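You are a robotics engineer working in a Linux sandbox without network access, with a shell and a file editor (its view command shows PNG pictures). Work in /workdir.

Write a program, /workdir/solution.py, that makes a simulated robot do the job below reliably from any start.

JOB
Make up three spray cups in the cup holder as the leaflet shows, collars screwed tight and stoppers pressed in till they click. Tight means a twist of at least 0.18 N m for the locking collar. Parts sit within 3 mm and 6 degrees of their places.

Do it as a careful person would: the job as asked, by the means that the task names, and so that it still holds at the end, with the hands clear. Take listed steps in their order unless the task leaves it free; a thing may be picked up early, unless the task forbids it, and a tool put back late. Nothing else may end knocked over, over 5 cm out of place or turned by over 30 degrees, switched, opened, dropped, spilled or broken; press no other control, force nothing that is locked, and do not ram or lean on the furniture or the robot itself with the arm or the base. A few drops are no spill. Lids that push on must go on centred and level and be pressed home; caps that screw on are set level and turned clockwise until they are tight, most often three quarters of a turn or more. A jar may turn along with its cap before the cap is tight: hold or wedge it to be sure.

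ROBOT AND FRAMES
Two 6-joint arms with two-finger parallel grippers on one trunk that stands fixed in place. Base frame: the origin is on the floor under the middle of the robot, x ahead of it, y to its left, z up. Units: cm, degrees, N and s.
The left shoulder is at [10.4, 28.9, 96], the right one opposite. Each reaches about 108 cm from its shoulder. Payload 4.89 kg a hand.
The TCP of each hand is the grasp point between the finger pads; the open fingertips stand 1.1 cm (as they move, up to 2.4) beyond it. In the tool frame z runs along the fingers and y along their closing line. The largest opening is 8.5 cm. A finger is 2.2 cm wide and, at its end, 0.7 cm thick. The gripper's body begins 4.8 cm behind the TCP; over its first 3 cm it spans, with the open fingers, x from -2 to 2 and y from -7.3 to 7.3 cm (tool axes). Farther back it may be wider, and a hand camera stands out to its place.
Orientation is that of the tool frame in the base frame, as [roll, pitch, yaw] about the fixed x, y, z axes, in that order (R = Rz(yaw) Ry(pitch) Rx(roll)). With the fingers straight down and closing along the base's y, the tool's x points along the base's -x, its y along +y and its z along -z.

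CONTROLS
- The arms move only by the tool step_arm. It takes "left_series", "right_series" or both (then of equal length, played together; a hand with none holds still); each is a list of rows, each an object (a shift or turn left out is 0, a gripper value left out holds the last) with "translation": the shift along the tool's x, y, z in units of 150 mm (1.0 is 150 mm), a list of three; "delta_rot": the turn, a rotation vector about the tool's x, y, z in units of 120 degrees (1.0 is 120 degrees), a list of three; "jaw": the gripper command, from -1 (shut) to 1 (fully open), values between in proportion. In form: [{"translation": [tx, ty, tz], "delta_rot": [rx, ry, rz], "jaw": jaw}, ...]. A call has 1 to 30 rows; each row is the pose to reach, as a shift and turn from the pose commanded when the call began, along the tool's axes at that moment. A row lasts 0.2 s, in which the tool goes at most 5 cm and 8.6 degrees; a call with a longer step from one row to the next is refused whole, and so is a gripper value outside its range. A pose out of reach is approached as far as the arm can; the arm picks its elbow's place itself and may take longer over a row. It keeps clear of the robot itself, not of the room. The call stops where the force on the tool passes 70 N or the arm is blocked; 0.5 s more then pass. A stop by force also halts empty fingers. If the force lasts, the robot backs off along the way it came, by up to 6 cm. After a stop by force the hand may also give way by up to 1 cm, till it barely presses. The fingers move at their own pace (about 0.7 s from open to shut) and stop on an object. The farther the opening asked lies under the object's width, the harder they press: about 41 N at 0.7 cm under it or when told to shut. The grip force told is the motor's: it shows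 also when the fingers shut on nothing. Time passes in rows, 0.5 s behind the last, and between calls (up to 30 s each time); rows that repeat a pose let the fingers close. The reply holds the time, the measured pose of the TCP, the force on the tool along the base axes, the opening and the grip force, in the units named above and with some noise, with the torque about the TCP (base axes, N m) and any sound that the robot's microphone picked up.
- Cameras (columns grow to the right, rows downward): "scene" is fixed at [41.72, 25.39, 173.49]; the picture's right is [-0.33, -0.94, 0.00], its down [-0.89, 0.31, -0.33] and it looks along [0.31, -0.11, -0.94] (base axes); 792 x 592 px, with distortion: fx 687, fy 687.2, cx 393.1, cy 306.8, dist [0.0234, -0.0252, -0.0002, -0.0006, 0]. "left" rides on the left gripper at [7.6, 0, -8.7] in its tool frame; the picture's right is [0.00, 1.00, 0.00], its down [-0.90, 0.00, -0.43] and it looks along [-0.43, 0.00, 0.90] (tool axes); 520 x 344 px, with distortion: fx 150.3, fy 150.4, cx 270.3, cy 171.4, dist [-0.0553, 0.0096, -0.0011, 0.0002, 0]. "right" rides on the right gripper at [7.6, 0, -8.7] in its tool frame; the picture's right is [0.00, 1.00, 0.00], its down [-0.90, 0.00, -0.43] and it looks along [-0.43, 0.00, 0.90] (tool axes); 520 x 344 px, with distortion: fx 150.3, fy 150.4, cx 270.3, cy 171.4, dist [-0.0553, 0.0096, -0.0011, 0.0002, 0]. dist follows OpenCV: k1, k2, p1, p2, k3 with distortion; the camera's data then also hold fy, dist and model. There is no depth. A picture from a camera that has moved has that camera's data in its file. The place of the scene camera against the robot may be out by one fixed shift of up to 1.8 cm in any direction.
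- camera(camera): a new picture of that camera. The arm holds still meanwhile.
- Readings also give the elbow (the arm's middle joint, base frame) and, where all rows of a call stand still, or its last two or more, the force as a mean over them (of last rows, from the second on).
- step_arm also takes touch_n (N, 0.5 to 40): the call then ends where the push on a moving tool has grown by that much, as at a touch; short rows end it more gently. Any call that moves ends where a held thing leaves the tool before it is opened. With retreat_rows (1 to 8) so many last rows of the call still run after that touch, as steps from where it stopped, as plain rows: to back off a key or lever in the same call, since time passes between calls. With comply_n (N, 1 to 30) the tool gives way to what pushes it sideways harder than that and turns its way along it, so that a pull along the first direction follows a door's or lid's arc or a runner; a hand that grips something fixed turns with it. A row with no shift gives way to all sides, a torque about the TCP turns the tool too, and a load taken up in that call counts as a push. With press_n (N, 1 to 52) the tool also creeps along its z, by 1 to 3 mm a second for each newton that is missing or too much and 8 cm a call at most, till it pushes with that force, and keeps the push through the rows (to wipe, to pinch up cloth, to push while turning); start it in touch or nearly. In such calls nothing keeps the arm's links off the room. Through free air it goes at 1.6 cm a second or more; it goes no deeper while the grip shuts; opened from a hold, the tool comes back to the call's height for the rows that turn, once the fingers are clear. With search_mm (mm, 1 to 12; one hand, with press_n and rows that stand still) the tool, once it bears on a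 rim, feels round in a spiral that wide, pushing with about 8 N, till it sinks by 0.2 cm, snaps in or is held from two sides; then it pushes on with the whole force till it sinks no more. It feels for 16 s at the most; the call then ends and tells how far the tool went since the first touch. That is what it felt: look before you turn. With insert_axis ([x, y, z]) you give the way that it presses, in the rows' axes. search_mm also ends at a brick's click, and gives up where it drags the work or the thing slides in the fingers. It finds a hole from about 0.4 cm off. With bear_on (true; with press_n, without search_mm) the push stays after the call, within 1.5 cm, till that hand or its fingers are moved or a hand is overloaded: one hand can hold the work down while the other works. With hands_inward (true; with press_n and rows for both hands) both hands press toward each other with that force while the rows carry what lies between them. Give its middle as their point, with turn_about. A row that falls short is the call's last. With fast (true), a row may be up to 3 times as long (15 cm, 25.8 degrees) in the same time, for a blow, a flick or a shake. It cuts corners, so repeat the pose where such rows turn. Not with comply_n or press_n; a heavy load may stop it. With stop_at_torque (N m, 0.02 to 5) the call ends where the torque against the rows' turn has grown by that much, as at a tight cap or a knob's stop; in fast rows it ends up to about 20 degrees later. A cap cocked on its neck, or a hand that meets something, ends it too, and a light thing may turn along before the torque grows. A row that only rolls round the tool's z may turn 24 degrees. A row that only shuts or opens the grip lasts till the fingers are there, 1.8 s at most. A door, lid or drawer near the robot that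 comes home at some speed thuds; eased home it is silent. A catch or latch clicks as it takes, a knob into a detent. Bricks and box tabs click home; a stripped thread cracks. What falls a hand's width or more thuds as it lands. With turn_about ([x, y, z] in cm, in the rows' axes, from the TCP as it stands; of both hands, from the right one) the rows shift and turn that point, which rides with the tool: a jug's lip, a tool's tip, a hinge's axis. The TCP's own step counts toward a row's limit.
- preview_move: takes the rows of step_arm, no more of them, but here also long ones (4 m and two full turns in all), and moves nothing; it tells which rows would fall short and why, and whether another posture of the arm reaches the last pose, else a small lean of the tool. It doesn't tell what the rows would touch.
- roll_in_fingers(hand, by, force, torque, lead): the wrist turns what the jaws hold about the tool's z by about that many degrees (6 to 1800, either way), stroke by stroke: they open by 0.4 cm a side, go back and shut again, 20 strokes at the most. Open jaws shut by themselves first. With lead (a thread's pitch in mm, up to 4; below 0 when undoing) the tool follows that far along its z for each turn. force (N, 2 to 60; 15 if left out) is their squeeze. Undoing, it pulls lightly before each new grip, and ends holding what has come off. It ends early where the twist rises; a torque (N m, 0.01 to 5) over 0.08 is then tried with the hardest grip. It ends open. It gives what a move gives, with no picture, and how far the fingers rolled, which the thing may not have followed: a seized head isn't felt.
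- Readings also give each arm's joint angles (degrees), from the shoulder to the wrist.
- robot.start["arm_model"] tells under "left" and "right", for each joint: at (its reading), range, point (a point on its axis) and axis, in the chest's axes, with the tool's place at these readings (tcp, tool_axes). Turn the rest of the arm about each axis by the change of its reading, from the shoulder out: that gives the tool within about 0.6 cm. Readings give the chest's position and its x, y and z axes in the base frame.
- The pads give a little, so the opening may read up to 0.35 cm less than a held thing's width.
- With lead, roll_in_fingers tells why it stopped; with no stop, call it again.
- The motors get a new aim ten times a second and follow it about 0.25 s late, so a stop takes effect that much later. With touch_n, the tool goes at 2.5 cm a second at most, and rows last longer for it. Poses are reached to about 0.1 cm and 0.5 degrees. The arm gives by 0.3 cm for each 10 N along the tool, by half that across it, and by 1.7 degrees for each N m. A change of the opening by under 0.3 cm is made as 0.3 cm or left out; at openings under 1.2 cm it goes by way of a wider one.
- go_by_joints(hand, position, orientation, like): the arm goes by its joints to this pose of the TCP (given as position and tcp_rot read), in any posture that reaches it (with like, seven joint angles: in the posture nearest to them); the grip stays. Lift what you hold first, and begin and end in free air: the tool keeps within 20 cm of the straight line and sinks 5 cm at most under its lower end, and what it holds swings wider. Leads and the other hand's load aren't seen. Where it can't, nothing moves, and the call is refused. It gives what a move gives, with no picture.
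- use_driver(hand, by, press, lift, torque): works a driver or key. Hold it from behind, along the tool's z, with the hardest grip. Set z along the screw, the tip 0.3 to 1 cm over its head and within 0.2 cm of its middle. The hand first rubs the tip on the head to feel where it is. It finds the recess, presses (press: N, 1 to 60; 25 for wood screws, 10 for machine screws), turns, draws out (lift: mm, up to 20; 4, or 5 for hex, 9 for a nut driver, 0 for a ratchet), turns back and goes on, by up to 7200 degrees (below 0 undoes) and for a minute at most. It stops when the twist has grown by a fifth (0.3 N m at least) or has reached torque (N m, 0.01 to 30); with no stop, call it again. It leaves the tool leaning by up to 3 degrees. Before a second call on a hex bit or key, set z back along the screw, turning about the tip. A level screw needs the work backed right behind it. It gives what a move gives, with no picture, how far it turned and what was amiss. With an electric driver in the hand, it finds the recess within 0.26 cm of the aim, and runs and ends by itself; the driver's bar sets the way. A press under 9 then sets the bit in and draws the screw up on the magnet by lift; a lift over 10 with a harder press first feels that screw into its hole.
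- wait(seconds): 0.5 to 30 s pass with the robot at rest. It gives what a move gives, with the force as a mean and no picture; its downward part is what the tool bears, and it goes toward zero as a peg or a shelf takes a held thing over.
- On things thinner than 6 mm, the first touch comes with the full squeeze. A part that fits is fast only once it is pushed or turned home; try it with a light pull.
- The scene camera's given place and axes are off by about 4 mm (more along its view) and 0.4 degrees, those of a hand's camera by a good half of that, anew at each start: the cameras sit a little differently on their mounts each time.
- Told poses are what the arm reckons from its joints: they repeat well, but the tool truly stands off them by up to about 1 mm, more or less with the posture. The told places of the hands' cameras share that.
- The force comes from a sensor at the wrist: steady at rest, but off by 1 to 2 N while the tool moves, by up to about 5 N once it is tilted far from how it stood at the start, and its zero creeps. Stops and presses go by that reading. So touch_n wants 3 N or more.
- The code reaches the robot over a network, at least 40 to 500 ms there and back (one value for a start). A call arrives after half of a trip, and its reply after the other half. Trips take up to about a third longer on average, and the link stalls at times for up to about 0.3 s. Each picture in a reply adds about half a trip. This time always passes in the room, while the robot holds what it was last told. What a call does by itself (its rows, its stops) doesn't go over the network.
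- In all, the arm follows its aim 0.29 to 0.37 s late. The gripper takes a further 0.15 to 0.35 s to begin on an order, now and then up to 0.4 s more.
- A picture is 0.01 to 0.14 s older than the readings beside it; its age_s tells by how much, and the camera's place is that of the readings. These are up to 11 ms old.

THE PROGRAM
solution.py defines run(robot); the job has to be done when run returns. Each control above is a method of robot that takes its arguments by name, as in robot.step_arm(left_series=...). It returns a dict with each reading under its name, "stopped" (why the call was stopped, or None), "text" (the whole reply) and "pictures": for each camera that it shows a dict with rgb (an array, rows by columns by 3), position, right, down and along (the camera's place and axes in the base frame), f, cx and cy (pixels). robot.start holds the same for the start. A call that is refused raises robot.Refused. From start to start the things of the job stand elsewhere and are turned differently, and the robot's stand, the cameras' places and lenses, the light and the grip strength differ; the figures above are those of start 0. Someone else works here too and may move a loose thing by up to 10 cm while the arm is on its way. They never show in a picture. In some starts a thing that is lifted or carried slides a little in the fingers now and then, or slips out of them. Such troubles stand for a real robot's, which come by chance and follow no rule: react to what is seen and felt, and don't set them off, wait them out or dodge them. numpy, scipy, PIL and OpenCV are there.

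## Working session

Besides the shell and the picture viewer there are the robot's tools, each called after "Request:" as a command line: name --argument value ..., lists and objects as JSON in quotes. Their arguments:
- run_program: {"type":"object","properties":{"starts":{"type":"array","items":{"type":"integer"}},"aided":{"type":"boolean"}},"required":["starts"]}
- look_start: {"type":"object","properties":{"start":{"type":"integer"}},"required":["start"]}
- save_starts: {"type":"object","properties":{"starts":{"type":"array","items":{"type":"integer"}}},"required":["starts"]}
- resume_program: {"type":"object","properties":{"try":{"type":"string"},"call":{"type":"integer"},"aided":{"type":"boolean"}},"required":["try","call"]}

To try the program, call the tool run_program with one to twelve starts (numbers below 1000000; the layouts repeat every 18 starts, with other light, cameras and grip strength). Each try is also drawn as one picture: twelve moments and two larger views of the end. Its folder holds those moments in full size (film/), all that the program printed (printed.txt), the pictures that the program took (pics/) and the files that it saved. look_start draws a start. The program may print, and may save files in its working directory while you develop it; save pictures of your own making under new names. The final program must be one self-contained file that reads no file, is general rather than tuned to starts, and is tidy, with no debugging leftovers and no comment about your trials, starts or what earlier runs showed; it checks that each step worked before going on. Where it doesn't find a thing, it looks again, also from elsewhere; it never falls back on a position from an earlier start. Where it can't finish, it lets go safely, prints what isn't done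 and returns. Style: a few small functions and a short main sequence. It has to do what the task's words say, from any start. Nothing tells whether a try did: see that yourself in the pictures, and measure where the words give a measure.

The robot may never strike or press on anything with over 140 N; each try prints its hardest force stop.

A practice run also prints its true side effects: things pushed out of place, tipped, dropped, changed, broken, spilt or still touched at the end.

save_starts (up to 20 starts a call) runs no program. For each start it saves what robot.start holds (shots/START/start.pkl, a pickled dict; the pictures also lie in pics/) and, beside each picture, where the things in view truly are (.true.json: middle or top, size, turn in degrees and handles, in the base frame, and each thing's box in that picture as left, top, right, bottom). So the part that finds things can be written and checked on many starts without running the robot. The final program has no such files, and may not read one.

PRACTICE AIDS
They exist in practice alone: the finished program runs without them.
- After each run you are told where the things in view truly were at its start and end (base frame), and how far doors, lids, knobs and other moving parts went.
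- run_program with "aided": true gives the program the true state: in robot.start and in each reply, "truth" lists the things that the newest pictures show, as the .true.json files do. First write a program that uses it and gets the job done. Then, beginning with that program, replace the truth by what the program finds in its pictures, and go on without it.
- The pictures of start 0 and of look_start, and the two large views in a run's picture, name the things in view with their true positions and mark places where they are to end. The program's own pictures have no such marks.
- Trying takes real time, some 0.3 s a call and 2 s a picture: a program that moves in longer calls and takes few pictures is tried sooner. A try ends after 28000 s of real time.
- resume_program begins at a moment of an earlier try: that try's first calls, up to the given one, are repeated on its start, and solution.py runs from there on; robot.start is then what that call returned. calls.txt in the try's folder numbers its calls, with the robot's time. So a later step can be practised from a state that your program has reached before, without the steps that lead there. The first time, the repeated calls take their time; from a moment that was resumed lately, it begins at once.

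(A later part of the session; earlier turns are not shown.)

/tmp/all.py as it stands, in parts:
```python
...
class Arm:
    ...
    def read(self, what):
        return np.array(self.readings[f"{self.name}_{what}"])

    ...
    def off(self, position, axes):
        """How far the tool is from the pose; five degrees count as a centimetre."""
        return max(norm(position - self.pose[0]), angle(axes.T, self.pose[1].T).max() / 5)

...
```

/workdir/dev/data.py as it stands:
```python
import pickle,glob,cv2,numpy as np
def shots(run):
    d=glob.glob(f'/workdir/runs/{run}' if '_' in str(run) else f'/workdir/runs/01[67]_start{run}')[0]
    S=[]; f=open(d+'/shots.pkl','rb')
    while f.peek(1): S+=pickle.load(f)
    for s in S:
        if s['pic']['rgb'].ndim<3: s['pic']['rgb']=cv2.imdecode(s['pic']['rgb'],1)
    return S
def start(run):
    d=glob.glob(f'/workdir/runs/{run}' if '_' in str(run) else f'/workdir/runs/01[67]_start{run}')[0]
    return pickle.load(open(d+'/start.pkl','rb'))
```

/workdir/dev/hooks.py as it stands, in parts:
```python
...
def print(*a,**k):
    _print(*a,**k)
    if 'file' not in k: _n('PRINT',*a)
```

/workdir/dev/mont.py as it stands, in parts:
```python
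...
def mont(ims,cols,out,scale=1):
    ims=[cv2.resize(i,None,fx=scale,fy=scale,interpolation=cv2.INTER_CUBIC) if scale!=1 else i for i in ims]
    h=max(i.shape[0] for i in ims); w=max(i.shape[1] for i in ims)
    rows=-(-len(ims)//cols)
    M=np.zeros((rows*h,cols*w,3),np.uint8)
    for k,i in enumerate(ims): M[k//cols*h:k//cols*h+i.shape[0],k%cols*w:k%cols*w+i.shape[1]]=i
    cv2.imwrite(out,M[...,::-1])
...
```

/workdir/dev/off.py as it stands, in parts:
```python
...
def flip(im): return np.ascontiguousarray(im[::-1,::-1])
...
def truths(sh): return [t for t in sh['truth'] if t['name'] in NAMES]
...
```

View /workdir/pics/a.png

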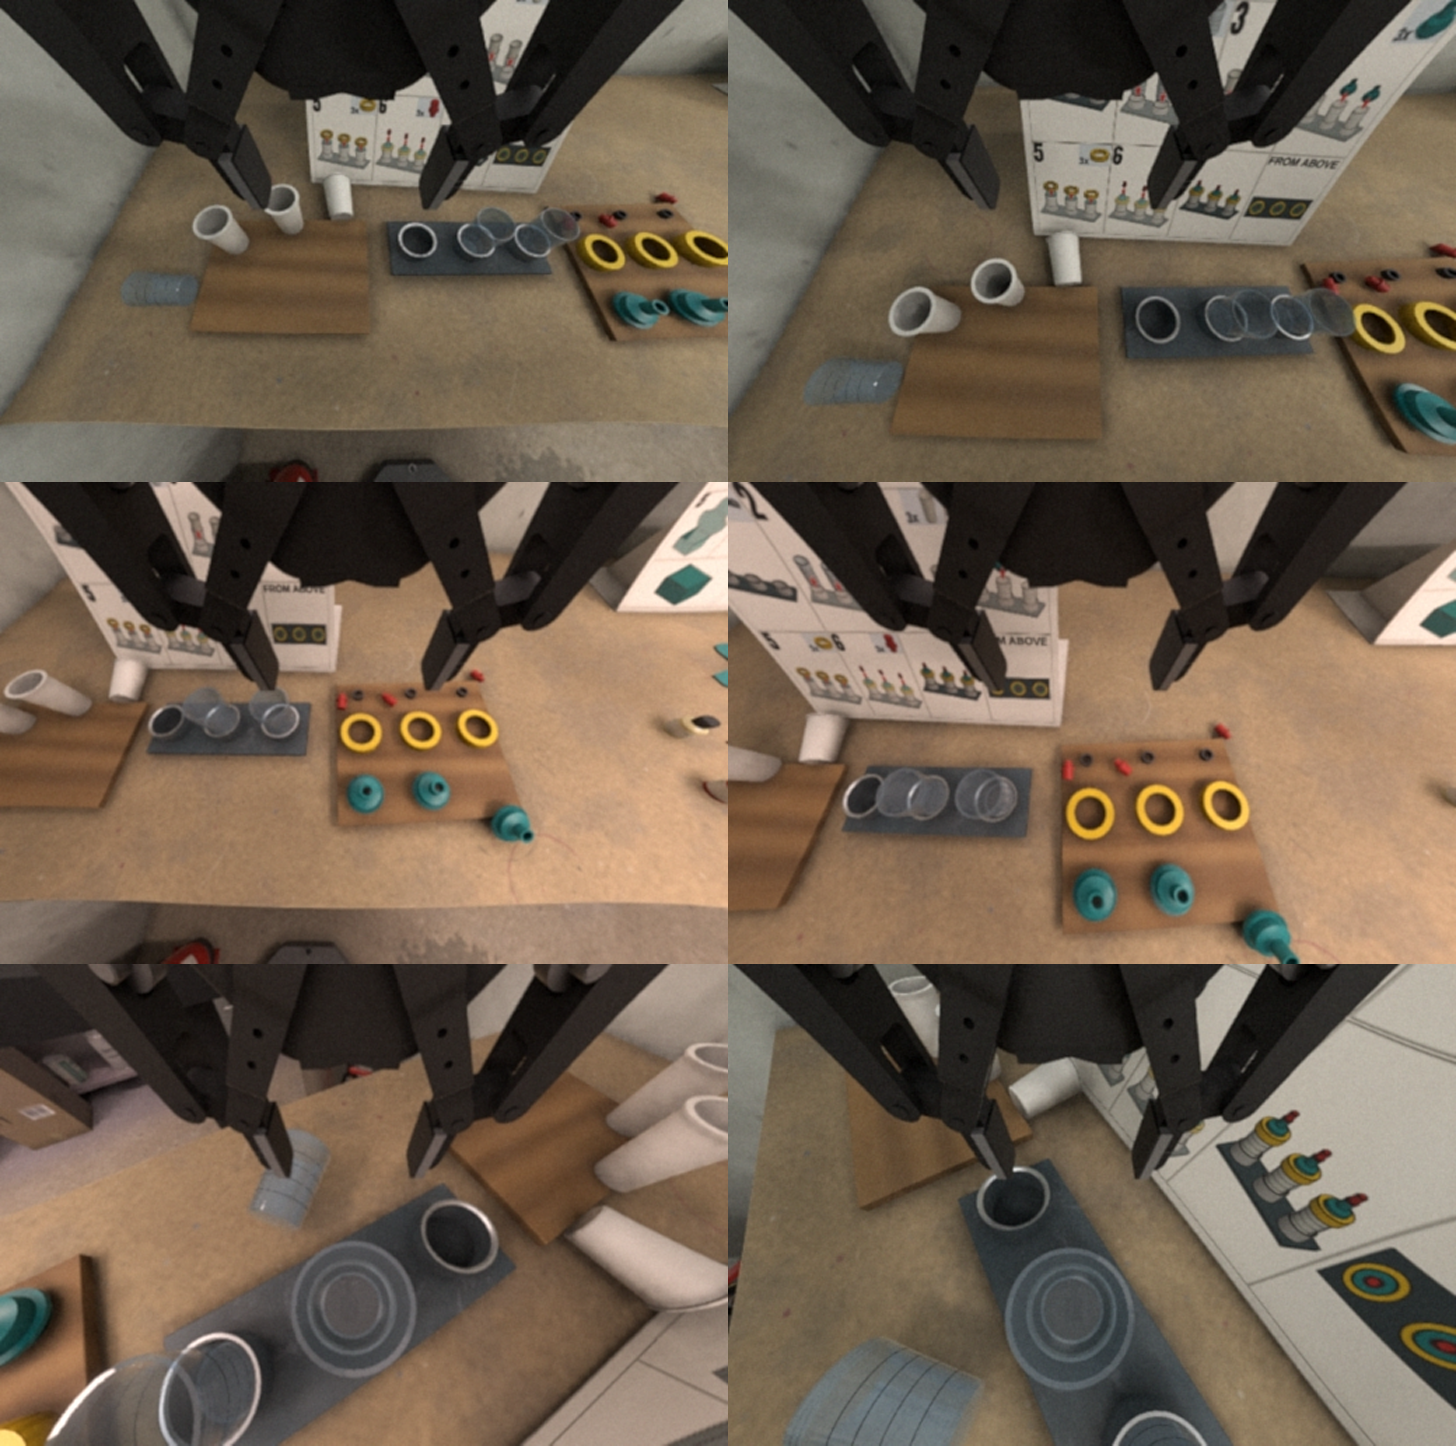

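```bash
cd /workdir && python - <<'E'
exec(open('/workdir/dev/off.py').read())
S=shots('020_start61')
for s in S:
    if s['n'] in (86,88,101,123,127,139,145,150,152,165): print(s['n'],[(t['centre'],t['tilt']) for t in truths(s) if 'cup'==t['name'][-3:]])
print([s['n'] for s in S if 82<s['n']<170])
L=[s for s in S if 82<s['n']<=101]
mont([flip(s['pic']['rgb']) for s in (L[0],L[3],L[4],L[7])],2,'pics/a.png',1.4)
E
grep '^#' runs/020_start52/log.txt | cut -c1-175 | tail -n 22 | head -14; grep -h -B2 'not in the fingers' runs/020_start{52,61,67}/log.txt | grep -v '^#' | grep -v touch_n| cut -c1-150; grep -B9 'not in the fingers' runs/020_start{61,67}/log.txt | grep -E 'PLAN|approach' | cut -c1-175
```

```text
127 [([69.6, 35.7, 78.8], 0), ([70.8, 6.7, 81.0], 0), ([72.9, -9.8, 78.6], 0)]
139 [([72.9, -1.1, 82.2], 0), ([59.2, 8.0, 76.3], 87), ([72.9, -9.8, 78.6], 0)]
145 [([72.9, -1.1, 78.6], 0), ([59.2, 8.0, 76.3], 87), ([72.9, -9.8, 78.6], 0)]
[85, 87, 89, 91, 94, 96, 98, 100, 103, 105, 107, 109, 111, 114, 116, 118, 120, 122, 127, 130, 139, 145, 149, 151, 153, 155, 158, 160, 162, 164, 169]
# t1116 c602 FOUND cup:0 liner:0 lid:0 collar:0 stopper:1 sock 3 minmatch 0.73
# t1116 c602 PLAN stopper [ 81.94 -23.48  76.1 ] 99 right lean 99 h 2.45 tw 0 cost 7.4 | tilt 0 roll -84 -> [67.37 -4.14 74.86] tilt 0 roll -68 STAGE
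# t1138 c610 approach True 0.73 err [-0.04 -0.08 -0.  ] tilt 99/99
# t1144 c613 PRINT stopper 1: the stopper is not in the fingers as it should be
# t1178 c636 FOUND cup:0 liner:0 lid:0 collar:0 stopper:1 sock 3 minmatch 0.72
# t1178 c636 PLAN stopper [ 82.05 -23.49  76.09] 99 right lean 99 h 2.45 tw 180 cost 7.2 | tilt 0 roll 96 -> [67.37 -4.14 74.86] tilt 0 roll -24 STAGE
# t1198 c644 approach True 0.72 err [-0.04 -0.13  0.08] tilt 99/99
# t1204 c647 PRINT stopper 1: the stopper is not in the fingers as it should be
# t1237 c670 FOUND cup:0 liner:0 lid:0 collar:0 stopper:1 sock 3 minmatch 0.7
# t1237 c670 PLAN stopper [ 82.08 -23.51  76.13] 99 right lean 99 h 2.45 tw 180 cost 7.0 | tilt 0 roll 97 -> [67.37 -4.14 74.86] tilt 0 roll -24 STAGE
# t1258 c678 approach True 0.70 err [-0.   -0.15  0.05] tilt 99/99
# t1264 c681 PRINT stopper 1: the stopper is not in the fingers as it should be
# t1300 c704 FOUND cup:0 liner:0 lid:0 collar:0 stopper:1 sock 3 minmatch 0.72
# t1300 c704 PLAN stopper [ 82.08 -23.49  76.09] 99 right lean 99 h 2.45 tw 0 cost 7.5 | tilt 0 roll -82 -> [67.37 -4.14 74.86] tilt 0 roll -113 STAGE
509 t956.0 r960 R 1  [81.98, -22.23, 77.92] [179.9, 0.1, 87.1] F [-1.3, -0.9, 0.2] M [0.11, -0.2, 0.01] o 1.76 26.7
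--
544 t1018.2 r1011 R 1  [81.93, -22.31, 78.02] [-179.9, 0.2, 89.0] F [-0.7, -0.9, 0.3] M [0.11, -0.12, 0.01] o 1.76 25.9
--
578 t1082.2 r1058 R 1  [81.96, -22.23, 77.92] [-179.8, -0.2, -91.5] F [-0.6, -0.4, 0.6] M [0.04, -0.1, 0.01] o 1.76 25.7
--
613 t1144.5 r1102 R 1  [82.03, -22.27, 77.89] [179.9, -0.1, -92.7] F [-1.1, -0.6, -0.1] M [0.07, -0.16, 0.01] o 1.76 25.6
--
647 t1204.2 r1147 R 1  [82.12, -22.35, 77.99] [-179.8, 0.0, 87.2] F [-1.2, -0.5, -0.1] M [0.06, -0.16, 0.0] o 1.76 25.9
--
681 t1264.1 r1192 R 1  [82.15, -22.34, 78.01] [179.9, 0.0, 85.7] F [-1.4, 0.2, 0.1] M [-0.06, -0.17, 0.0] o 1.76 26.1
--
715 t1328.0 r1240 R 1  [82.19, -22.31, 77.93] [-179.9, -0.1, -94.4] F [-1.4, -0.3, 0.1] M [0.02, -0.18, 0.01] o 1.76 26.8
--
749 t1382.7 r1281 R 1  [82.2, -22.35, 77.97] [-179.8, -0.1, 82.6] F [-0.9, -0.2, -0.2] M [0.01, -0.11, 0.01] o 1.76 25.5
--
525 t1006.2 r910 R 1  [75.49, -23.91, 77.88] [-179.7, 0.2, 179.4] F [0.3, 0.5, 0.0] M [-0.09, 0.06, 0.0] o 1.75 33.2
--
570 t1092.1 r974 R 1  [75.48, -23.94, 77.89] [-179.7, 0.0, -179.7] F [0.4, 0.6, -0.2] M [-0.12, 0.08, -0.01] o 1.75 32.5
--
268 t534.3 r440 R 1  [66.31, -29.42, 77.49] [-179.7, -0.2, -172.3] F [0.3, -0.2, 1.1] M [0.06, 0.0, 0.02] o 4.99 0.1
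runs/020_start61/log.txt-# t1000 c522 approach True 0.68 err [ 0.07 -0.04 -0.  ] tilt 99/99
runs/020_start61/log.txt-# t1085 c567 approach True 0.70 err [ 0.07 -0.04  0.03] tilt 99/99
runs/020_start67/log.txt-# t520 c261 PLAN collar [ 66.23 -29.44  75.98] 0 right lean 0 h 0.4 tw 0 cost 0.2 | tilt 0 roll -4 -> [67.97  7.98 82.5 ] tilt 0 roll -21 
runs/020_start67/log.txt-# t526 c265 approach True 0.84 err [-0.04  0.08 -0.04] tilt 0/0
```

View /workdir/pics/a.png

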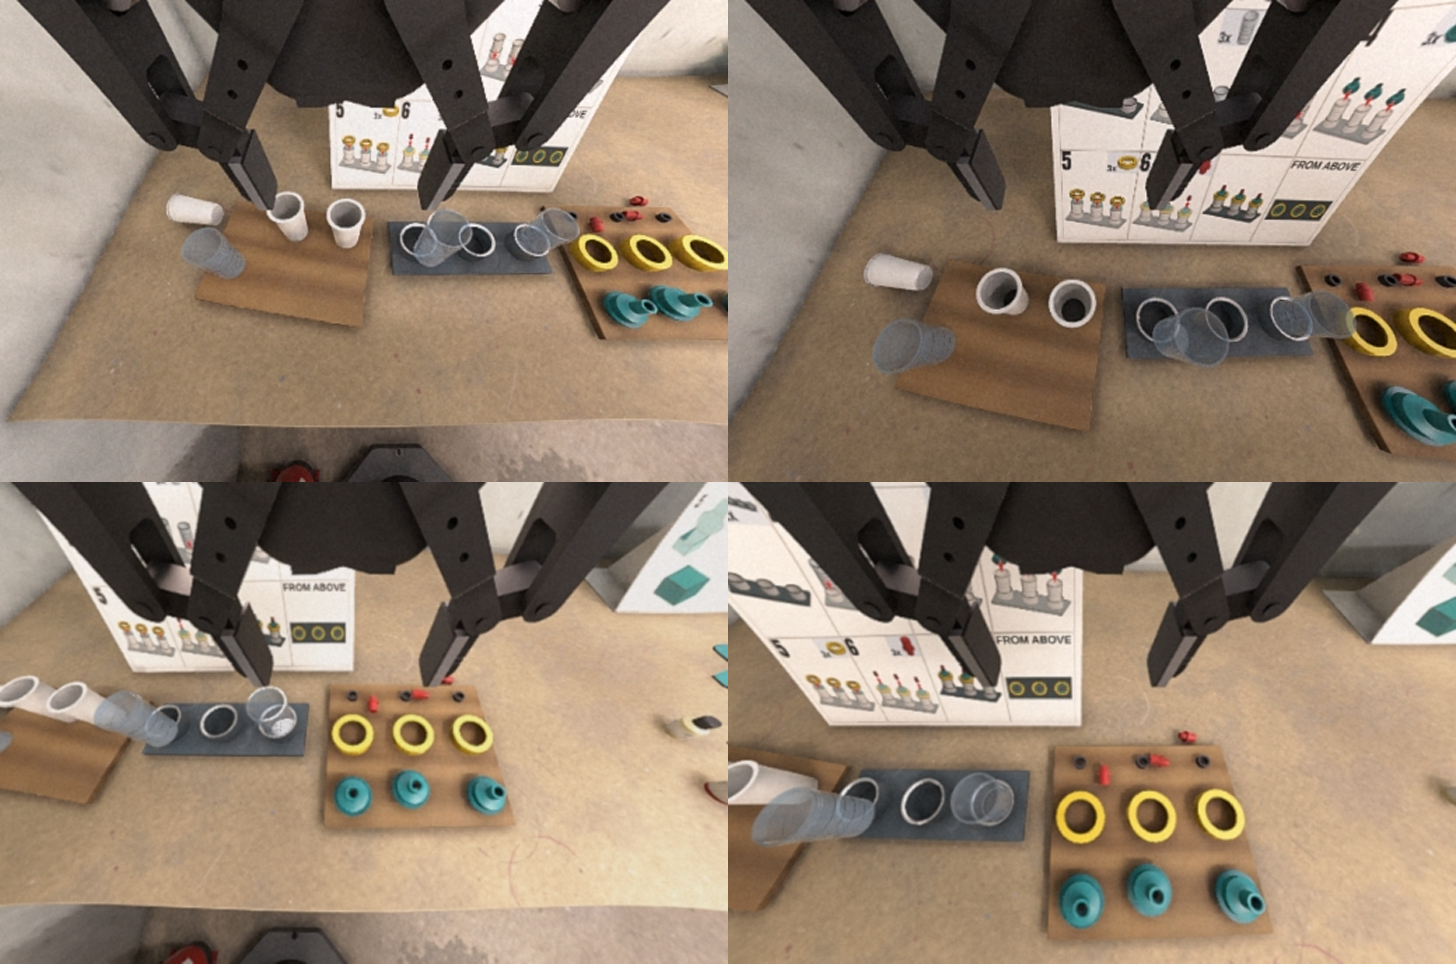

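```bash
cd /workdir && wc -l src/*.py && cat src/a_base.py src/b_arm.py
```

```text
   89 src/a_base.py
  125 src/b_arm.py
  143 src/c_view.py
  216 src/d_part.py
  123 src/e_map.py
  152 src/f_plan.py
  316 src/g_job.py
 1164 total
"""Makes up three lined spray cups in the holder: cups, liners, lids, collars, stoppers.

Lengths are in cm, angles in degrees, forces in N; poses are in the robot's base frame.
"""
import contextlib
import itertools
from collections import Counter
from dataclasses import dataclass, replace

import cv2
import numpy as np
from scipy import ndimage, optimize, stats
from scipy.spatial.transform import Rotation

UP = np.array([0.0, 0.0, 1.0])
DOWN = np.diag([-1.0, 1.0, -1.0])
BENCH, BOARD, PLATE, RING = 74.0, 75.2, 75.0, 77.25
RING_PITCH, RING_RADII = 8.8, (2.58, 2.13, 3.03)


class Trouble(Exception):
    """A step did not work."""


class Misplaced(Trouble):
    """The top part of a stack does not sit as it should."""


def norm(v):
    return np.linalg.norm(v, axis=-1)


def unit(v):
    return v / np.maximum(norm(v), 1e-9)[..., None]


def turn(vector):
    """The rotation matrix of a rotation vector in degrees."""
    return Rotation.from_rotvec(vector, degrees=True).as_matrix()


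def angle(a, b):
    return np.degrees(np.arccos(np.clip(np.sum(a * b, -1), -1, 1)))


def heading(degrees):
    a = np.radians(degrees)
    return np.stack([np.cos(a), np.sin(a), 0 * a], -1)


SPOKES = heading(np.arange(0, 360, 10))


def frame(axis):
    """Axes (as columns) whose third is the given one and whose second is level."""
    x, y, z = axis
    cos, sin = np.array([x + 1e-7, y]) / np.hypot(x + 1e-7, y)
    return np.array([[cos * z, -sin, x], [sin * z, cos, y], [-cos * x - sin * y, 0, z]])


def swing(start, end):
    """The shortest rotation that takes one direction to another."""
    return turn(angle(start, end) * unit(np.cross(start, end)))


def lattice(*axes):
    return np.stack(np.meshgrid(*axes, indexing="ij"), -1)


def ramp(values, low, high):
    return np.clip((values - low) / (high - low), 0, 1)


def tip_length(opening):
    """How far the fingertips stand beyond the TCP."""
    return 5.7 * np.sqrt(1 - ((opening / 2 - 0.57) / 5.7) ** 2) - 3.26


def finger_boxes(opening):
    """The fingers and their links as boxes (x, y and z ranges) in the tool frame."""
    gap, tip = opening / 2, tip_length(opening)
    half = [((-1.1, 1.1), (gap, gap + 0.75), (tip - 0.7, tip)),
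            ((-1.1, 1.1), (gap, gap + 1.35), (tip - 3.7, tip - 0.7)),
            ((-1.4, 1.4), (gap, gap + 3.1), (tip - 5.7, tip - 3.5)),
            ((-2.0, 2.0), (max(gap - 1.5, 0), gap + 1.5), (tip - 5.7, tip - 3.8)),
            ((-2.0, 2.0), (0, min(gap + 4.5, 7.3)), (-9.0, max(tip - 5.7, -4.8)))]
    return half + [(x, (-y[1], -y[0]), z) for x, y, z in half]


# ---------------------------------------------------------------- the arms

class Arm:
    """One arm: its kinematics and its moves."""

    def __init__(self, robot, name, readings):
        self.robot, self.name, self.readings = robot, name, readings
        self.side = 1 if name == "left" else -1
        self.base = np.add(robot.start["arm_model"][name]["point"][0], readings["chest position"])
        self.mount, self.bench_tone, self.rings = np.zeros(6), None, None
        self.load, self.errand, self.snaps = None, None, 0

    def read(self, what):
        return np.array(self.readings[f"{self.name}_{what}"])

    @property
    def pose(self):
        return self.read("position"), Rotation.from_euler("xyz", self.read("tcp_rot"), degrees=True).as_matrix()

    @property
    def opening(self):
        return float(self.read("opening"))

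    @property
    def holds(self):
        return self.read("finger_force") > 4

    def wrist(self, position, along):
        """The forearm's end and the direction of the link after it, for tool places and directions."""
        centre = position - 24.2 * along - self.base
        radius = np.maximum(np.hypot(centre[..., 0], centre[..., 1]), 14)
        plane = np.degrees(np.arctan2(centre[..., 1], centre[..., 0]) + self.side * np.arcsin(13.35 / radius))
        normal = heading(plane + 90)
        link = unit(np.cross(along, normal))
        return self.base + centre - 10 * link + self.side * 13.35 * normal, link

    def stretch(self, position, along):
        return np.linalg.norm(self.wrist(position, along)[0] - self.base, axis=-1)

    def roll(self, position, axes):
        """The angle of the last joint, counted about the tool's z."""
        link = self.wrist(position, axes[..., 2])[1]
        return np.degrees(np.arctan2(np.sum(axes[..., 1] * link, -1), -np.sum(axes[..., 0] * link, -1)))

    def reaches(self, position, axes):
        along = axes[..., 2]
        return ((self.stretch(position, along) < 80) & (angle(along, -UP) < 61) & (abs(self.roll(position, axes)) < 169)
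                & (self.wrist(position, along)[0][..., 0] > 24))

    def drawn_in(self, position, axes):
        """The pose, moved toward the arm's base as far as is needed to reach it."""
        while self.stretch(position, axes[:, 2]) > 80:
            position = position + 0.5 * unit(self.base - position) * [1, 1, 0]
        return position, axes

    def off(self, position, axes):
        """How far the tool is from the pose; five degrees count as a centimetre."""
        return max(norm(position - self.pose[0]), angle(axes.T, self.pose[1].T).max() / 5)

    def axes_at(self, position, along, roll):
        link = self.wrist(position, along)[1]
        return np.stack([-link, np.cross(link, along), along], -1) @ turn([0, 0, roll])

    def path(self, start, end, pace):
        """Poses on a straight line, with the last joint kept inside its range."""
        rolls = self.roll(*start), self.roll(*end)
        tilt = angle(start[1][:, 2], end[1][:, 2])
        sweep = np.hypot(rolls[1] - rolls[0], tilt)
        count = int(max(np.linalg.norm(end[0] - start[0]) / pace, sweep / 7.5)) + 1
        while True:
            poses = [start]
            for s in np.arange(1, count + 1) / count:
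                position = start[0] + s * (end[0] - start[0])
                along = unit(start[1][:, 2] + s * (end[1][:, 2] - start[1][:, 2]))
                poses.append((position, self.axes_at(position, along, rolls[0] + s * (rolls[1] - rolls[0]))))
            axes = Rotation.from_matrix([pose[1] for pose in poses])
            if np.degrees((axes[:-1].inv() * axes[1:]).magnitude()).max() < 8.2:
                return poses[1:]
            count += 1

    def step(self, rows, **options):
        self.readings.update(self.robot.step_arm(**{f"{self.name}_series": rows}, **options))
        self.snaps += "snap" in self.readings["text"]
        return self.readings["stopped"]

    def move(self, position, axes, opening=None, pace=4.7, **options):
        """Goes straight to the pose; returns why it stopped early, if it did."""
        poses = [self.pose, *self.path(self.pose, (position, axes), pace)]
        jaw = {} if opening is None else {"jaw": min(opening / 4.25 - 1, 1.0)}
        while len(poses) > 1:
            (origin, start), rows = poses[0], []
            for position, axes in poses[1:31]:
                rotation = Rotation.from_matrix(start.T @ axes).as_rotvec(degrees=True)
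                if np.linalg.norm(rotation) > 170:
                    break
                rows.append({"translation": ((position - origin) @ start / 15).tolist(),
                             "delta_rot": (rotation / 120).tolist(), **jaw})
            if self.step(rows, **options):
                return self.readings["stopped"]
            poses = poses[len(rows):]

    def over(self, goal, height, axes):
        """The tool's pose, near these axes, that holds the load so high above its goal."""
        axes = swing(axes @ self.load.axis, goal.axis) @ axes
        return goal.foot + height * UP - axes @ self.load.foot, axes

    def look(self):
        return View(self.robot.camera(camera=self.name)["pictures"][self.name], self)

    def shift(self, offset, **options):
        position, axes = self.pose
        return self.move(position + offset, axes, **options)

    def grip(self, opening):
        self.step([{"jaw": min(opening / 4.25 - 1, 1.0)}])

    def spin(self, degrees, pace=23, **options):
        count = int(np.ceil(abs(degrees) / pace))
        return self.step([{"delta_rot": [0, 0, degrees * (i + 1) / count / 120]} for i in range(count)], **options)

    def roll_to(self, roll):
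        if abs(roll - self.roll(*self.pose)) > 2:
            self.spin(roll - self.roll(*self.pose))
```

```bash
cd /workdir && cat src/c_view.py src/d_part.py
```

```text
# ---------------------------------------------------------------- pictures

def tones(rgb):
    """Blueness, greenness and brightness, as logarithms."""
    return np.log(rgb + 4) @ np.array([[-1, 0, 1], [-1 / 2, 1, -1 / 2], [1 / 3, 1 / 3, 1 / 3]], np.float32).T


class View:
    """A picture of a hand camera; its colours are told relative to the bench's."""

    def __init__(self, picture, arm):
        self.lens = picture
        self.told = np.array(picture["position"]), np.array([picture[k] for k in ("right", "down", "along")])
        self.remount(arm.mount)
        self.image = np.dstack([cv2.GaussianBlur(picture["rgb"].astype(np.float32), (0, 0), 0.6), self.beside_hand(arm)])
        if arm.bench_tone is None:
            arm.bench_tone = self.commonest_tone()
        self.bench_tone = arm.bench_tone

    def remount(self, mount):
        position, axes = self.told
        self.position, self.axes = position + mount[:3] @ axes, turn(mount[3:]) @ axes

    def pixels(self, points):
        local = (points - self.position) @ self.axes.T
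        depth = np.maximum(local[..., 2], 0.05)
        x, y = local[..., 0] / depth, local[..., 1] / depth
        k1, k2, p1, p2, k3 = self.lens["dist"]
        r2 = np.minimum(x * x + y * y, 5.0)
        scale = 1 + r2 * (k1 + r2 * (k2 + r2 * k3)) + 2 * (p1 * np.clip(y, -3, 3) + p2 * np.clip(x, -3, 3))
        return np.stack([(x * scale + p2 * r2) * self.lens["f"] + self.lens["cx"],
                         (y * scale + p1 * r2) * self.lens["fy"] + self.lens["cy"]], -1)

    def sample(self, pixels):
        """The red, green and blue at the pixels, and whether these are clear of the hand."""
        places = np.zeros((pixels.size // 512 + 1, 256, 2), np.float32)
        places.reshape(-1)[:pixels.size] = pixels.reshape(-1)
        values = cv2.remap(self.image, places, None, cv2.INTER_LINEAR, borderMode=cv2.BORDER_REPLICATE)
        values = values.reshape(-1, 4)[:pixels.size // 2].reshape(*pixels.shape[:-1], 4)
        return values[..., :3], values[..., 3]

    def clear(self, pixels):
        return self.sample(pixels)[1] > 0.9

    def commonest_tone(self):
        rgb, clear = self.sample(self.pixels(lattice(np.arange(60, 85.0), self.position[1] + np.arange(-40, 40.0), [BENCH])))
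        seen = tones(rgb[clear > 0.9])
        counts, edges = np.histogram(seen[:, 0], np.arange(-0.6, -0.1, 0.01))
        commonest = edges[ndimage.gaussian_filter1d(counts * 1.0, 2).argmax()]
        return np.median(seen[abs(seen[:, 0] - commonest) < 0.05], 0)

    def colours(self, pixels):
        """How much of each colour of the job the pixels show, and how bright they are."""
        rgb, clear = self.sample(pixels)
        blue, green, bright = np.moveaxis(tones(rgb) - self.bench_tone, -1, 0)
        plain = ramp(abs(green + 0.01), 0.16, 0.1)
        pale, teal = ramp(blue, 0.03, 0.22) * plain, ramp(blue, 0.2, 0.8) * ramp(green, 0.03, 0.15)
        yellow, red = ramp(green, 0.04, 0.2) * ramp(blue, 0.3, 0.1), ramp(green, -0.06, -0.3)
        black, glare = ramp(bright, -0.7, -1.1) * ramp(blue, -0.1, 0.1) * plain, ramp(rgb[..., :2].min(-1), 238, 250)
        return {"pale": pale, "teal": teal, "yellow": np.maximum(yellow, glare), "red": red, "glare": glare,
                "dark": ramp(blue, -0.2, -0.05) * ramp(bright, -0.2, -0.6) * plain,
                "wood": ramp(blue, -0.08, -0.22) * plain, "plate": ramp(blue, 0.28, 0.38) * plain,
                "ground": 1 - np.max([pale, teal, yellow, red, black], 0), "bright": bright, "clear": clear}

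    def profiles(self, pixels, colour):
        """How much of the colour the pixels show, and a linear measure of it for placing edges finely."""
        colours, (cast, tint, _) = self.colours(pixels), self.bench_tone
        red, green, blue = np.moveaxis((self.sample(pixels)[0] + 4) / np.exp([0, cast / 2 + tint, cast]), -1, 0)
        return colours[colour], {"pale": blue - red, "teal": blue + green - 2 * red, "red": red + blue - 2 * green, "dark": -red,
                                 "yellow": np.maximum(2 * green - red - blue, 60 * colours["glare"])}[colour]

    def beside_hand(self, arm):
        """1 where the picture shows the room, 0 on the hand and on the border."""
        position, axes = arm.pose
        mask = np.zeros(self.lens["rgb"].shape[:2], np.uint8)
        for box in finger_boxes(arm.opening):
            corners = self.pixels(position + lattice(*box).reshape(-1, 3) @ axes.T)
            cv2.fillConvexPoly(mask, cv2.convexHull(corners.round().astype(np.int32)), 1)
        mask[[0, -1]] = mask[:, [0, -1]] = 1
        return 1 - cv2.dilate(mask, np.ones((7, 7), np.uint8)).astype(np.float32)


def votes(views, points):
    """For each colour, how many of the views show it at the points."""
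    counts = Counter()
    for view in views:
        colours = view.colours(view.pixels(points))
        counts.update({name: share * colours["clear"] for name, share in colours.items()})
    return counts


def ring_scores(view, centres, radii):
    """How much brighter a level ring of the first radius is than those of the others, and how much of it shows."""
    rings = [view.sample(view.pixels(centres[..., None, :] + radius * SPOKES)) for radius in radii]
    shown = np.min([clear for _, clear in rings], 0)
    ridge, *beside = (tones(rgb)[..., 2] for rgb, _ in rings)
    rise = np.sum((ridge - np.mean(beside, 0)) * shown, -1)
    return rise / np.maximum(shown.sum(-1), 12), shown.mean(-1)


def find_ring(view, guess, radii=RING_RADII, least=0.15):
    """The centre of the bright ring near the guess, or None."""
    for step in (0.1, 0.03, 0.01):
        offsets = step * np.arange(-7, 8)
        centres = guess + lattice(offsets, offsets, [0]).reshape(-1, 3)
        scores, shown = ring_scores(view, centres, radii)
        guess = centres[scores.argmax()]
    return guess if scores.max() > least and shown[scores.argmax()] > 0.75 else None


def find_holder(view):
    """The centres of the holder's three rings, from right to left, or None."""
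    centres = lattice(np.arange(45, 100, 0.4), np.arange(-30, 40, 0.4), [RING])[:, :, 0]
    plate = ndimage.uniform_filter(votes([view], centres)["plate"], 18)
    scores = np.zeros_like(plate)
    scores[plate > 0.4] = ring_scores(view, centres[plate > 0.4], RING_RADII)[0]
    best, rings = 0.1, None
    for way in RING_PITCH * heading(np.arange(60, 121, 2)):
        row = np.min([ndimage.shift(scores, i * way[:2] / 0.4, order=1) for i in (-1, 0, 1)], 0)
        if row.max() > best:
            best, rings = row.max(), centres.reshape(-1, 3)[row.argmax()] + np.outer([-1, 0, 1], way)
    return rings


def calibrate(views, rings):
    """The camera's offset on its mount, and the rings' centres, that fit all views best."""
    sightings = [(view, i, find_ring(view, ring)) for view in views for i, ring in enumerate(rings)]
    sightings = [(view, i, view.pixels(centre)) for view, i, centre in sightings if centre is not None]
    if len(sightings) < 6:
        raise Trouble("the holder's rings are not seen well")

    def misfit(values):
        for view in views:
            view.remount(values[:6])
        centres = rings + np.pad(values[6:].reshape(3, 2), ((0, 0), (0, 1)))
        errors = [view.pixels(centres[i]) - pixel for view, i, pixel in sightings]
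        return np.concatenate([*errors, values[:6], np.diff(centres, 2, axis=0)[0] * 20,
                               [20 * (norm(centres[2] - centres[0]) - 2 * RING_PITCH)]])

    values = optimize.least_squares(misfit, np.zeros(12), loss="soft_l1", f_scale=0.4).x
    return values[:6], rings + np.pad(values[6:].reshape(3, 2), ((0, 0), (0, 1)))


# ---------------------------------------------------------------- the parts

@dataclass(eq=False)
class Solid:
    """A box, or a cylinder round its third axis, given by its middle, half sizes and axes."""
    centre: np.ndarray
    half: list
    axes: np.ndarray
    round: bool = False

    def gaps(self, points):
        """How far the points lie outside, across the third axis and along it."""
        x, y, z = np.moveaxis(abs((points - self.centre) @ self.axes), -1, 0)
        across = np.hypot(x, y) - self.half[1] if self.round else np.maximum(x - self.half[0], y - self.half[1])
        return across, z - self.half[2]

    def distance(self, points):
        return np.maximum(*self.gaps(points))


@dataclass(frozen=True)
class Kind:
    """A kind of part: a stack of cone slices (low height, low radius, high height, high radius), the tilts
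    at which it rests, the radius of a hole through it, and how much it gives in a grip."""
    name: str
    colour: str
    slices: tuple
    rests: tuple
    hole: float = 0.0
    give: float = 0.03

    @property
    def height(self):
        return self.slices[-1][2]

    @property
    def radius(self):
        return np.max(np.array(self.slices)[:, 1::2])


CUP = Kind("cup", "pale", ((0, 2.17, 7.2, 2.5),), (0, 87.4, 180))
LINER = Kind("liner", "pale", ((0, 1.85, 6.65, 2.15), (6.65, 2.5, 6.8, 2.5)), (0, 84.4, 180), give=0.5)
LID = Kind("lid", "teal", ((0, 1.95, 0.67, 1.95), (0.67, 2.46, 0.8, 2.47), (0.8, 1.92, 1.8, 1.92),
                           (1.8, 1.92, 2.25, 0.85), (2.25, 0.85, 3.6, 0.85)), (0, 120))
COLLAR = Kind("collar", "yellow", ((0, 2.84, 1.55, 2.95),), (0, 180), hole=1.95)
STOPPER = Kind("stopper", "red", ((0, 0.35, 0.12, 0.5), (0.12, 0.5, 0.8, 0.53), (0.8, 0.53, 1.08, 0.87), (1.08, 0.87, 1.4, 0.69),
                                  (1.4, 0.69, 2.36, 0.69), (2.36, 0.69, 2.48, 0.55)), (0, 99, 180))
SOCKET = Kind("socket", "dark", ((0, 0.95, 0.8, 0.95),), (0,))
KINDS = CUP, LINER, LID, COLLAR, STOPPER
RESTING = 2, 2, 0.08, 0.5, 0.5, 40


@dataclass(eq=False)
class Part:
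    """A part with the middle of its lower end and its axis; match tells how well it fitted the pictures."""
    kind: Kind
    foot: np.ndarray
    axis: np.ndarray
    match: float = 0.0
    views: tuple = ()

    @property
    def centre(self):
        return self.foot + self.axis * self.kind.height / 2

    @property
    def tilt(self):
        return angle(self.axis, UP)

    @property
    def lowest(self):
        height, radius = np.reshape(self.kind.slices, (-1, 2)).T
        return self.foot[2] + np.min(height * self.axis[2] - radius * norm(self.axis[:2]))

    @property
    def solids(self):
        return [Solid(self.foot + (low + high) / 2 * self.axis, [0, max(radii), (high - low) / 2], frame(self.axis), True)
                for low, high, *radii in np.array(self.kind.slices)[:, [0, 2, 1, 3]]]

    def moved(self, position, axes):
        return Part(self.kind, position + axes @ self.foot, axes @ self.axis)

    def within(self, position, axes):
        return Part(self.kind, (self.foot - position) @ axes, self.axis @ axes)

    def resting(self, level):
        return replace(self, foot=self.foot + (level - self.lowest) * UP)

    def settled(self, level):
        """The part in the nearest pose in which it can rest on level ground."""
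        tilt = min(self.kind.rests, key=lambda rest: abs(rest - self.tilt))
        axis = turn(tilt * frame(self.axis)[:, 1]) @ UP
        return replace(self, foot=self.centre - axis * self.kind.height / 2, axis=axis).resting(level)

    def before(self, other, eye):
        """Whether the part is nearer to the eye than the other and close to the line of sight to it."""
        near, far = self.centre - eye, other.centre - eye
        reach = 0.7 * sum(max(part.kind.height, 2 * part.kind.radius) for part in (self, other))
        return near @ near < far @ far and norm(near - far * (near @ far) / (far @ far)) < reach

    def hides(self, eye, points):
        """Whether the lines from the eye through the points meet the part."""
        axes = frame(self.axis)
        start, rays = (eye - self.foot) @ axes, (points - eye) @ axes
        low, low_radius, high, high_radius = np.array(self.kind.slices).T[..., None]
        ends = (np.array([low, high]) - start[2]) / (rays[:, 2] + 1e-9)
        nearest = -(rays[:, :2] @ start[:2]) / (np.sum(rays[:, :2] ** 2, 1) + 1e-9)
        x, y, z = np.moveaxis(start + np.array([*ends, np.clip(nearest, ends.min(0), ends.max(0))])[..., None] * rays, -1, 0)
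        return (np.hypot(x, y) < low_radius + (high_radius - low_radius) * (z - low) / (high - low)).any((0, 1))

    def outline(self, eye):
        """Points of the outline seen from the eye, and the outward directions there."""
        axes = frame(self.axis)
        start = (eye - self.foot) @ axes
        height, radius = np.unique(np.reshape(self.kind.slices, (-1, 2)), axis=0).T[..., None, None]
        rims = radius * SPOKES + height * UP
        out = unit(np.cross(SPOKES[:, [1, 0, 2]] * [-1, 1, 0], rims - start))
        points, outward = [rims.reshape(-1, 3)], [(out * np.sign(np.sum(out * SPOKES, -1))[..., None]).reshape(-1, 3)]
        for low, low_radius, high, high_radius in self.kind.slices:
            slope = (high_radius - low_radius) / (high - low)
            cosine = (low_radius + slope * (start[2] - low)) / (norm(start[:2]) + 1e-9)
            rises = np.arange(0.2, high - low - 0.1, self.kind.radius / 5)[:, None]
            for side in (-1, 1) if abs(cosine) < 1 else ():
                spoke = heading(np.degrees(np.arctan2(start[1], start[0]) + side * np.arccos(cosine)))
                points.append((low_radius + slope * rises) * spoke + (low + rises) * UP)
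                outward.append(unit(spoke - slope * UP) + 0 * rises)
        points, outward = self.foot + np.concatenate(points) @ axes.T, np.concatenate(outward) @ axes.T
        shown = ~self.hides(eye, points + 0.02 * outward)
        points, outward = points[shown], outward[shown]
        if self.kind.hole:
            rim = self.kind.hole * SPOKES + self.kind.height * UP
            inward = unit(np.cross(rim - start, np.cross(SPOKES, UP))) * np.sign(start[2])
            through = norm(rim - (rim - start) * self.kind.height / (self.kind.height - start[2])) < 2.4
            points, outward = np.r_[points, self.foot + rim[through] @ axes.T], np.r_[outward, inward[through] @ axes.T]
        return points, outward


def edge_offsets(part, view, reach, others):
    """Outline points, their outward directions, cm per pixel, and the offset and strength of the edge there."""
    points, outward = part.outline(view.position)
    for other in others:
        shown = ~other.hides(view.position, points + 0.1 * outward)
        points, outward = points[shown], outward[shown]
    pixels = view.pixels(points)
    stride = view.pixels(points + 0.05 * outward) - pixels
    shown = view.clear(pixels + 2 * unit(stride))
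    points, outward, pixels, stride = points[shown], outward[shown], pixels[shown], stride[shown]
    steps = np.arange(-reach - 1.5, reach + 1.6, 0.5)
    shape, contrast = view.profiles(pixels[:, None] + steps[:, None] * unit(stride)[:, None], part.kind.colour)
    falls, steps = np.maximum(shape[:, :-6] - shape[:, 6:], 0), steps[3:-3]
    near = abs(steps - steps[(falls * np.exp(-0.5 * (steps / reach) ** 2)).argmax(1), None]) < 2.1
    slopes = (contrast[:, 2:-4] - contrast[:, 4:-2]) * near
    weights = np.maximum(slopes - 0.5 * slopes.max(1, keepdims=True), 0) + 1e-9 * near
    return points, outward, 0.05 / (norm(stride) + 1e-9), weights @ steps / weights.sum(1), (falls * near).max(1)


def fit(part, views, slack=(2, 2, 2, 40, 40, 40), reaches=(6, 5, 4, 3, 3, 3), others=()):
    """The part moved onto its outline in the views; slack is the shift and turn to be expected, by axis."""
    prior = np.diag(np.array([*slack[:3], *np.radians(slack[3:]), 0.3]) ** -2.0)
    moved, screens = np.zeros(7), [[other for other in others if other.before(part, view.position)] for view in views]
    for reach in reaches:
        points, outward, size, offset, strength = map(
            np.concatenate, zip(*(edge_offsets(part, view, reach, screen) for view, screen in zip(views, screens))))
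        slopes = np.c_[np.c_[outward, np.cross(points - part.centre, outward)] / size[:, None], np.ones(len(size))]
        errors, step = offset - moved[6], np.zeros(7)
        for spread in (reach / 2, reach / 4, reach / 5):
            weights = strength ** 2 / (1 + ((errors - slopes @ step) / spread) ** 2)
            step = np.linalg.solve(slopes.T * weights @ slopes + prior, slopes.T * weights @ errors - prior @ moved)
        moved += step
        axis = turn(np.degrees(step[3:6])) @ part.axis
        agreement = strength * np.exp(-((errors - slopes @ step) / 0.8) ** 2)
        part = Part(part.kind, part.centre + step[:3] - axis * part.kind.height / 2, axis,
                    agreement @ size ** -2 / (np.sum(size ** -2) + 1e-9) * min(len(size) / 15, 1), tuple(views))
    return part


def poses(kind, centre, level, tilts):
    """A part of this kind standing about that place, at these tilts and turned every way."""
    for tilt in tilts:
        for bearing in range(0, 360, 45) if tilt % 180 else [0]:
            axis = turn(tilt * heading(bearing)) @ UP
            yield Part(kind, centre - axis * kind.height / 2, axis).resting(level)


def whiteness(part, views):
    """How much brighter than its surroundings the part's mouth and upper side are."""
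    rim = part.foot + (2.2 * SPOKES + part.kind.height * UP) @ frame(part.axis).T
    side = part.centre + np.outer(np.linspace(-2.5, 2.5, 36), part.axis) + 2 * UP
    rises = []
    for view in views:
        on, around = (view.colours(view.pixels(points)) for points in (rim if part.tilt < 45 else side, part.centre + 7 * SPOKES))
        shown, ground = on["clear"] > 0.9, around["clear"] * around["ground"] > 0.7
        if shown.sum() > 18 and ground.sum() > 5:
            rises.append(np.percentile(on["bright"][shown], 40) - np.median((around["bright"] + 0.35 * around["wood"])[ground]))
    return np.median(rises) if rises else np.nan


def gone(part, view):
    """Whether the view shows bare ground where the part was."""
    points, outward = part.outline(view.position)
    seen = view.colours(view.pixels(points - 0.35 * outward))
    ground = seen["ground"][seen["clear"] > 0.9]
    return len(ground) > 15 and np.mean(ground > 0.75) > 0.28


def identify(kind, centre, level, views, others=(), *guesses):
    """The part, in the pose that fits best, which the views show about that place; resting poses are preferred."""
    tries = [fit(part, views[:3], (1, 1, 0.3, 5, 5, 20), (8, 5, 3), others)
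             for part in (*guesses, *poses(kind, centre, level, kind.rests))]
    best = sorted(tries, key=lambda part: -part.match)[:3]
    resting = max((fit(part.settled(level), views, RESTING, others=others) for part in best), key=lambda p: p.match)
    free = max((fit(part, views, others=others) for part in best), key=lambda p: p.match)
    leans = free.match - 0.08 > resting.match and free.lowest > BENCH - 0.4
    return free if leans and (resting.match < 0.45 or kind is not STOPPER) else resting
```

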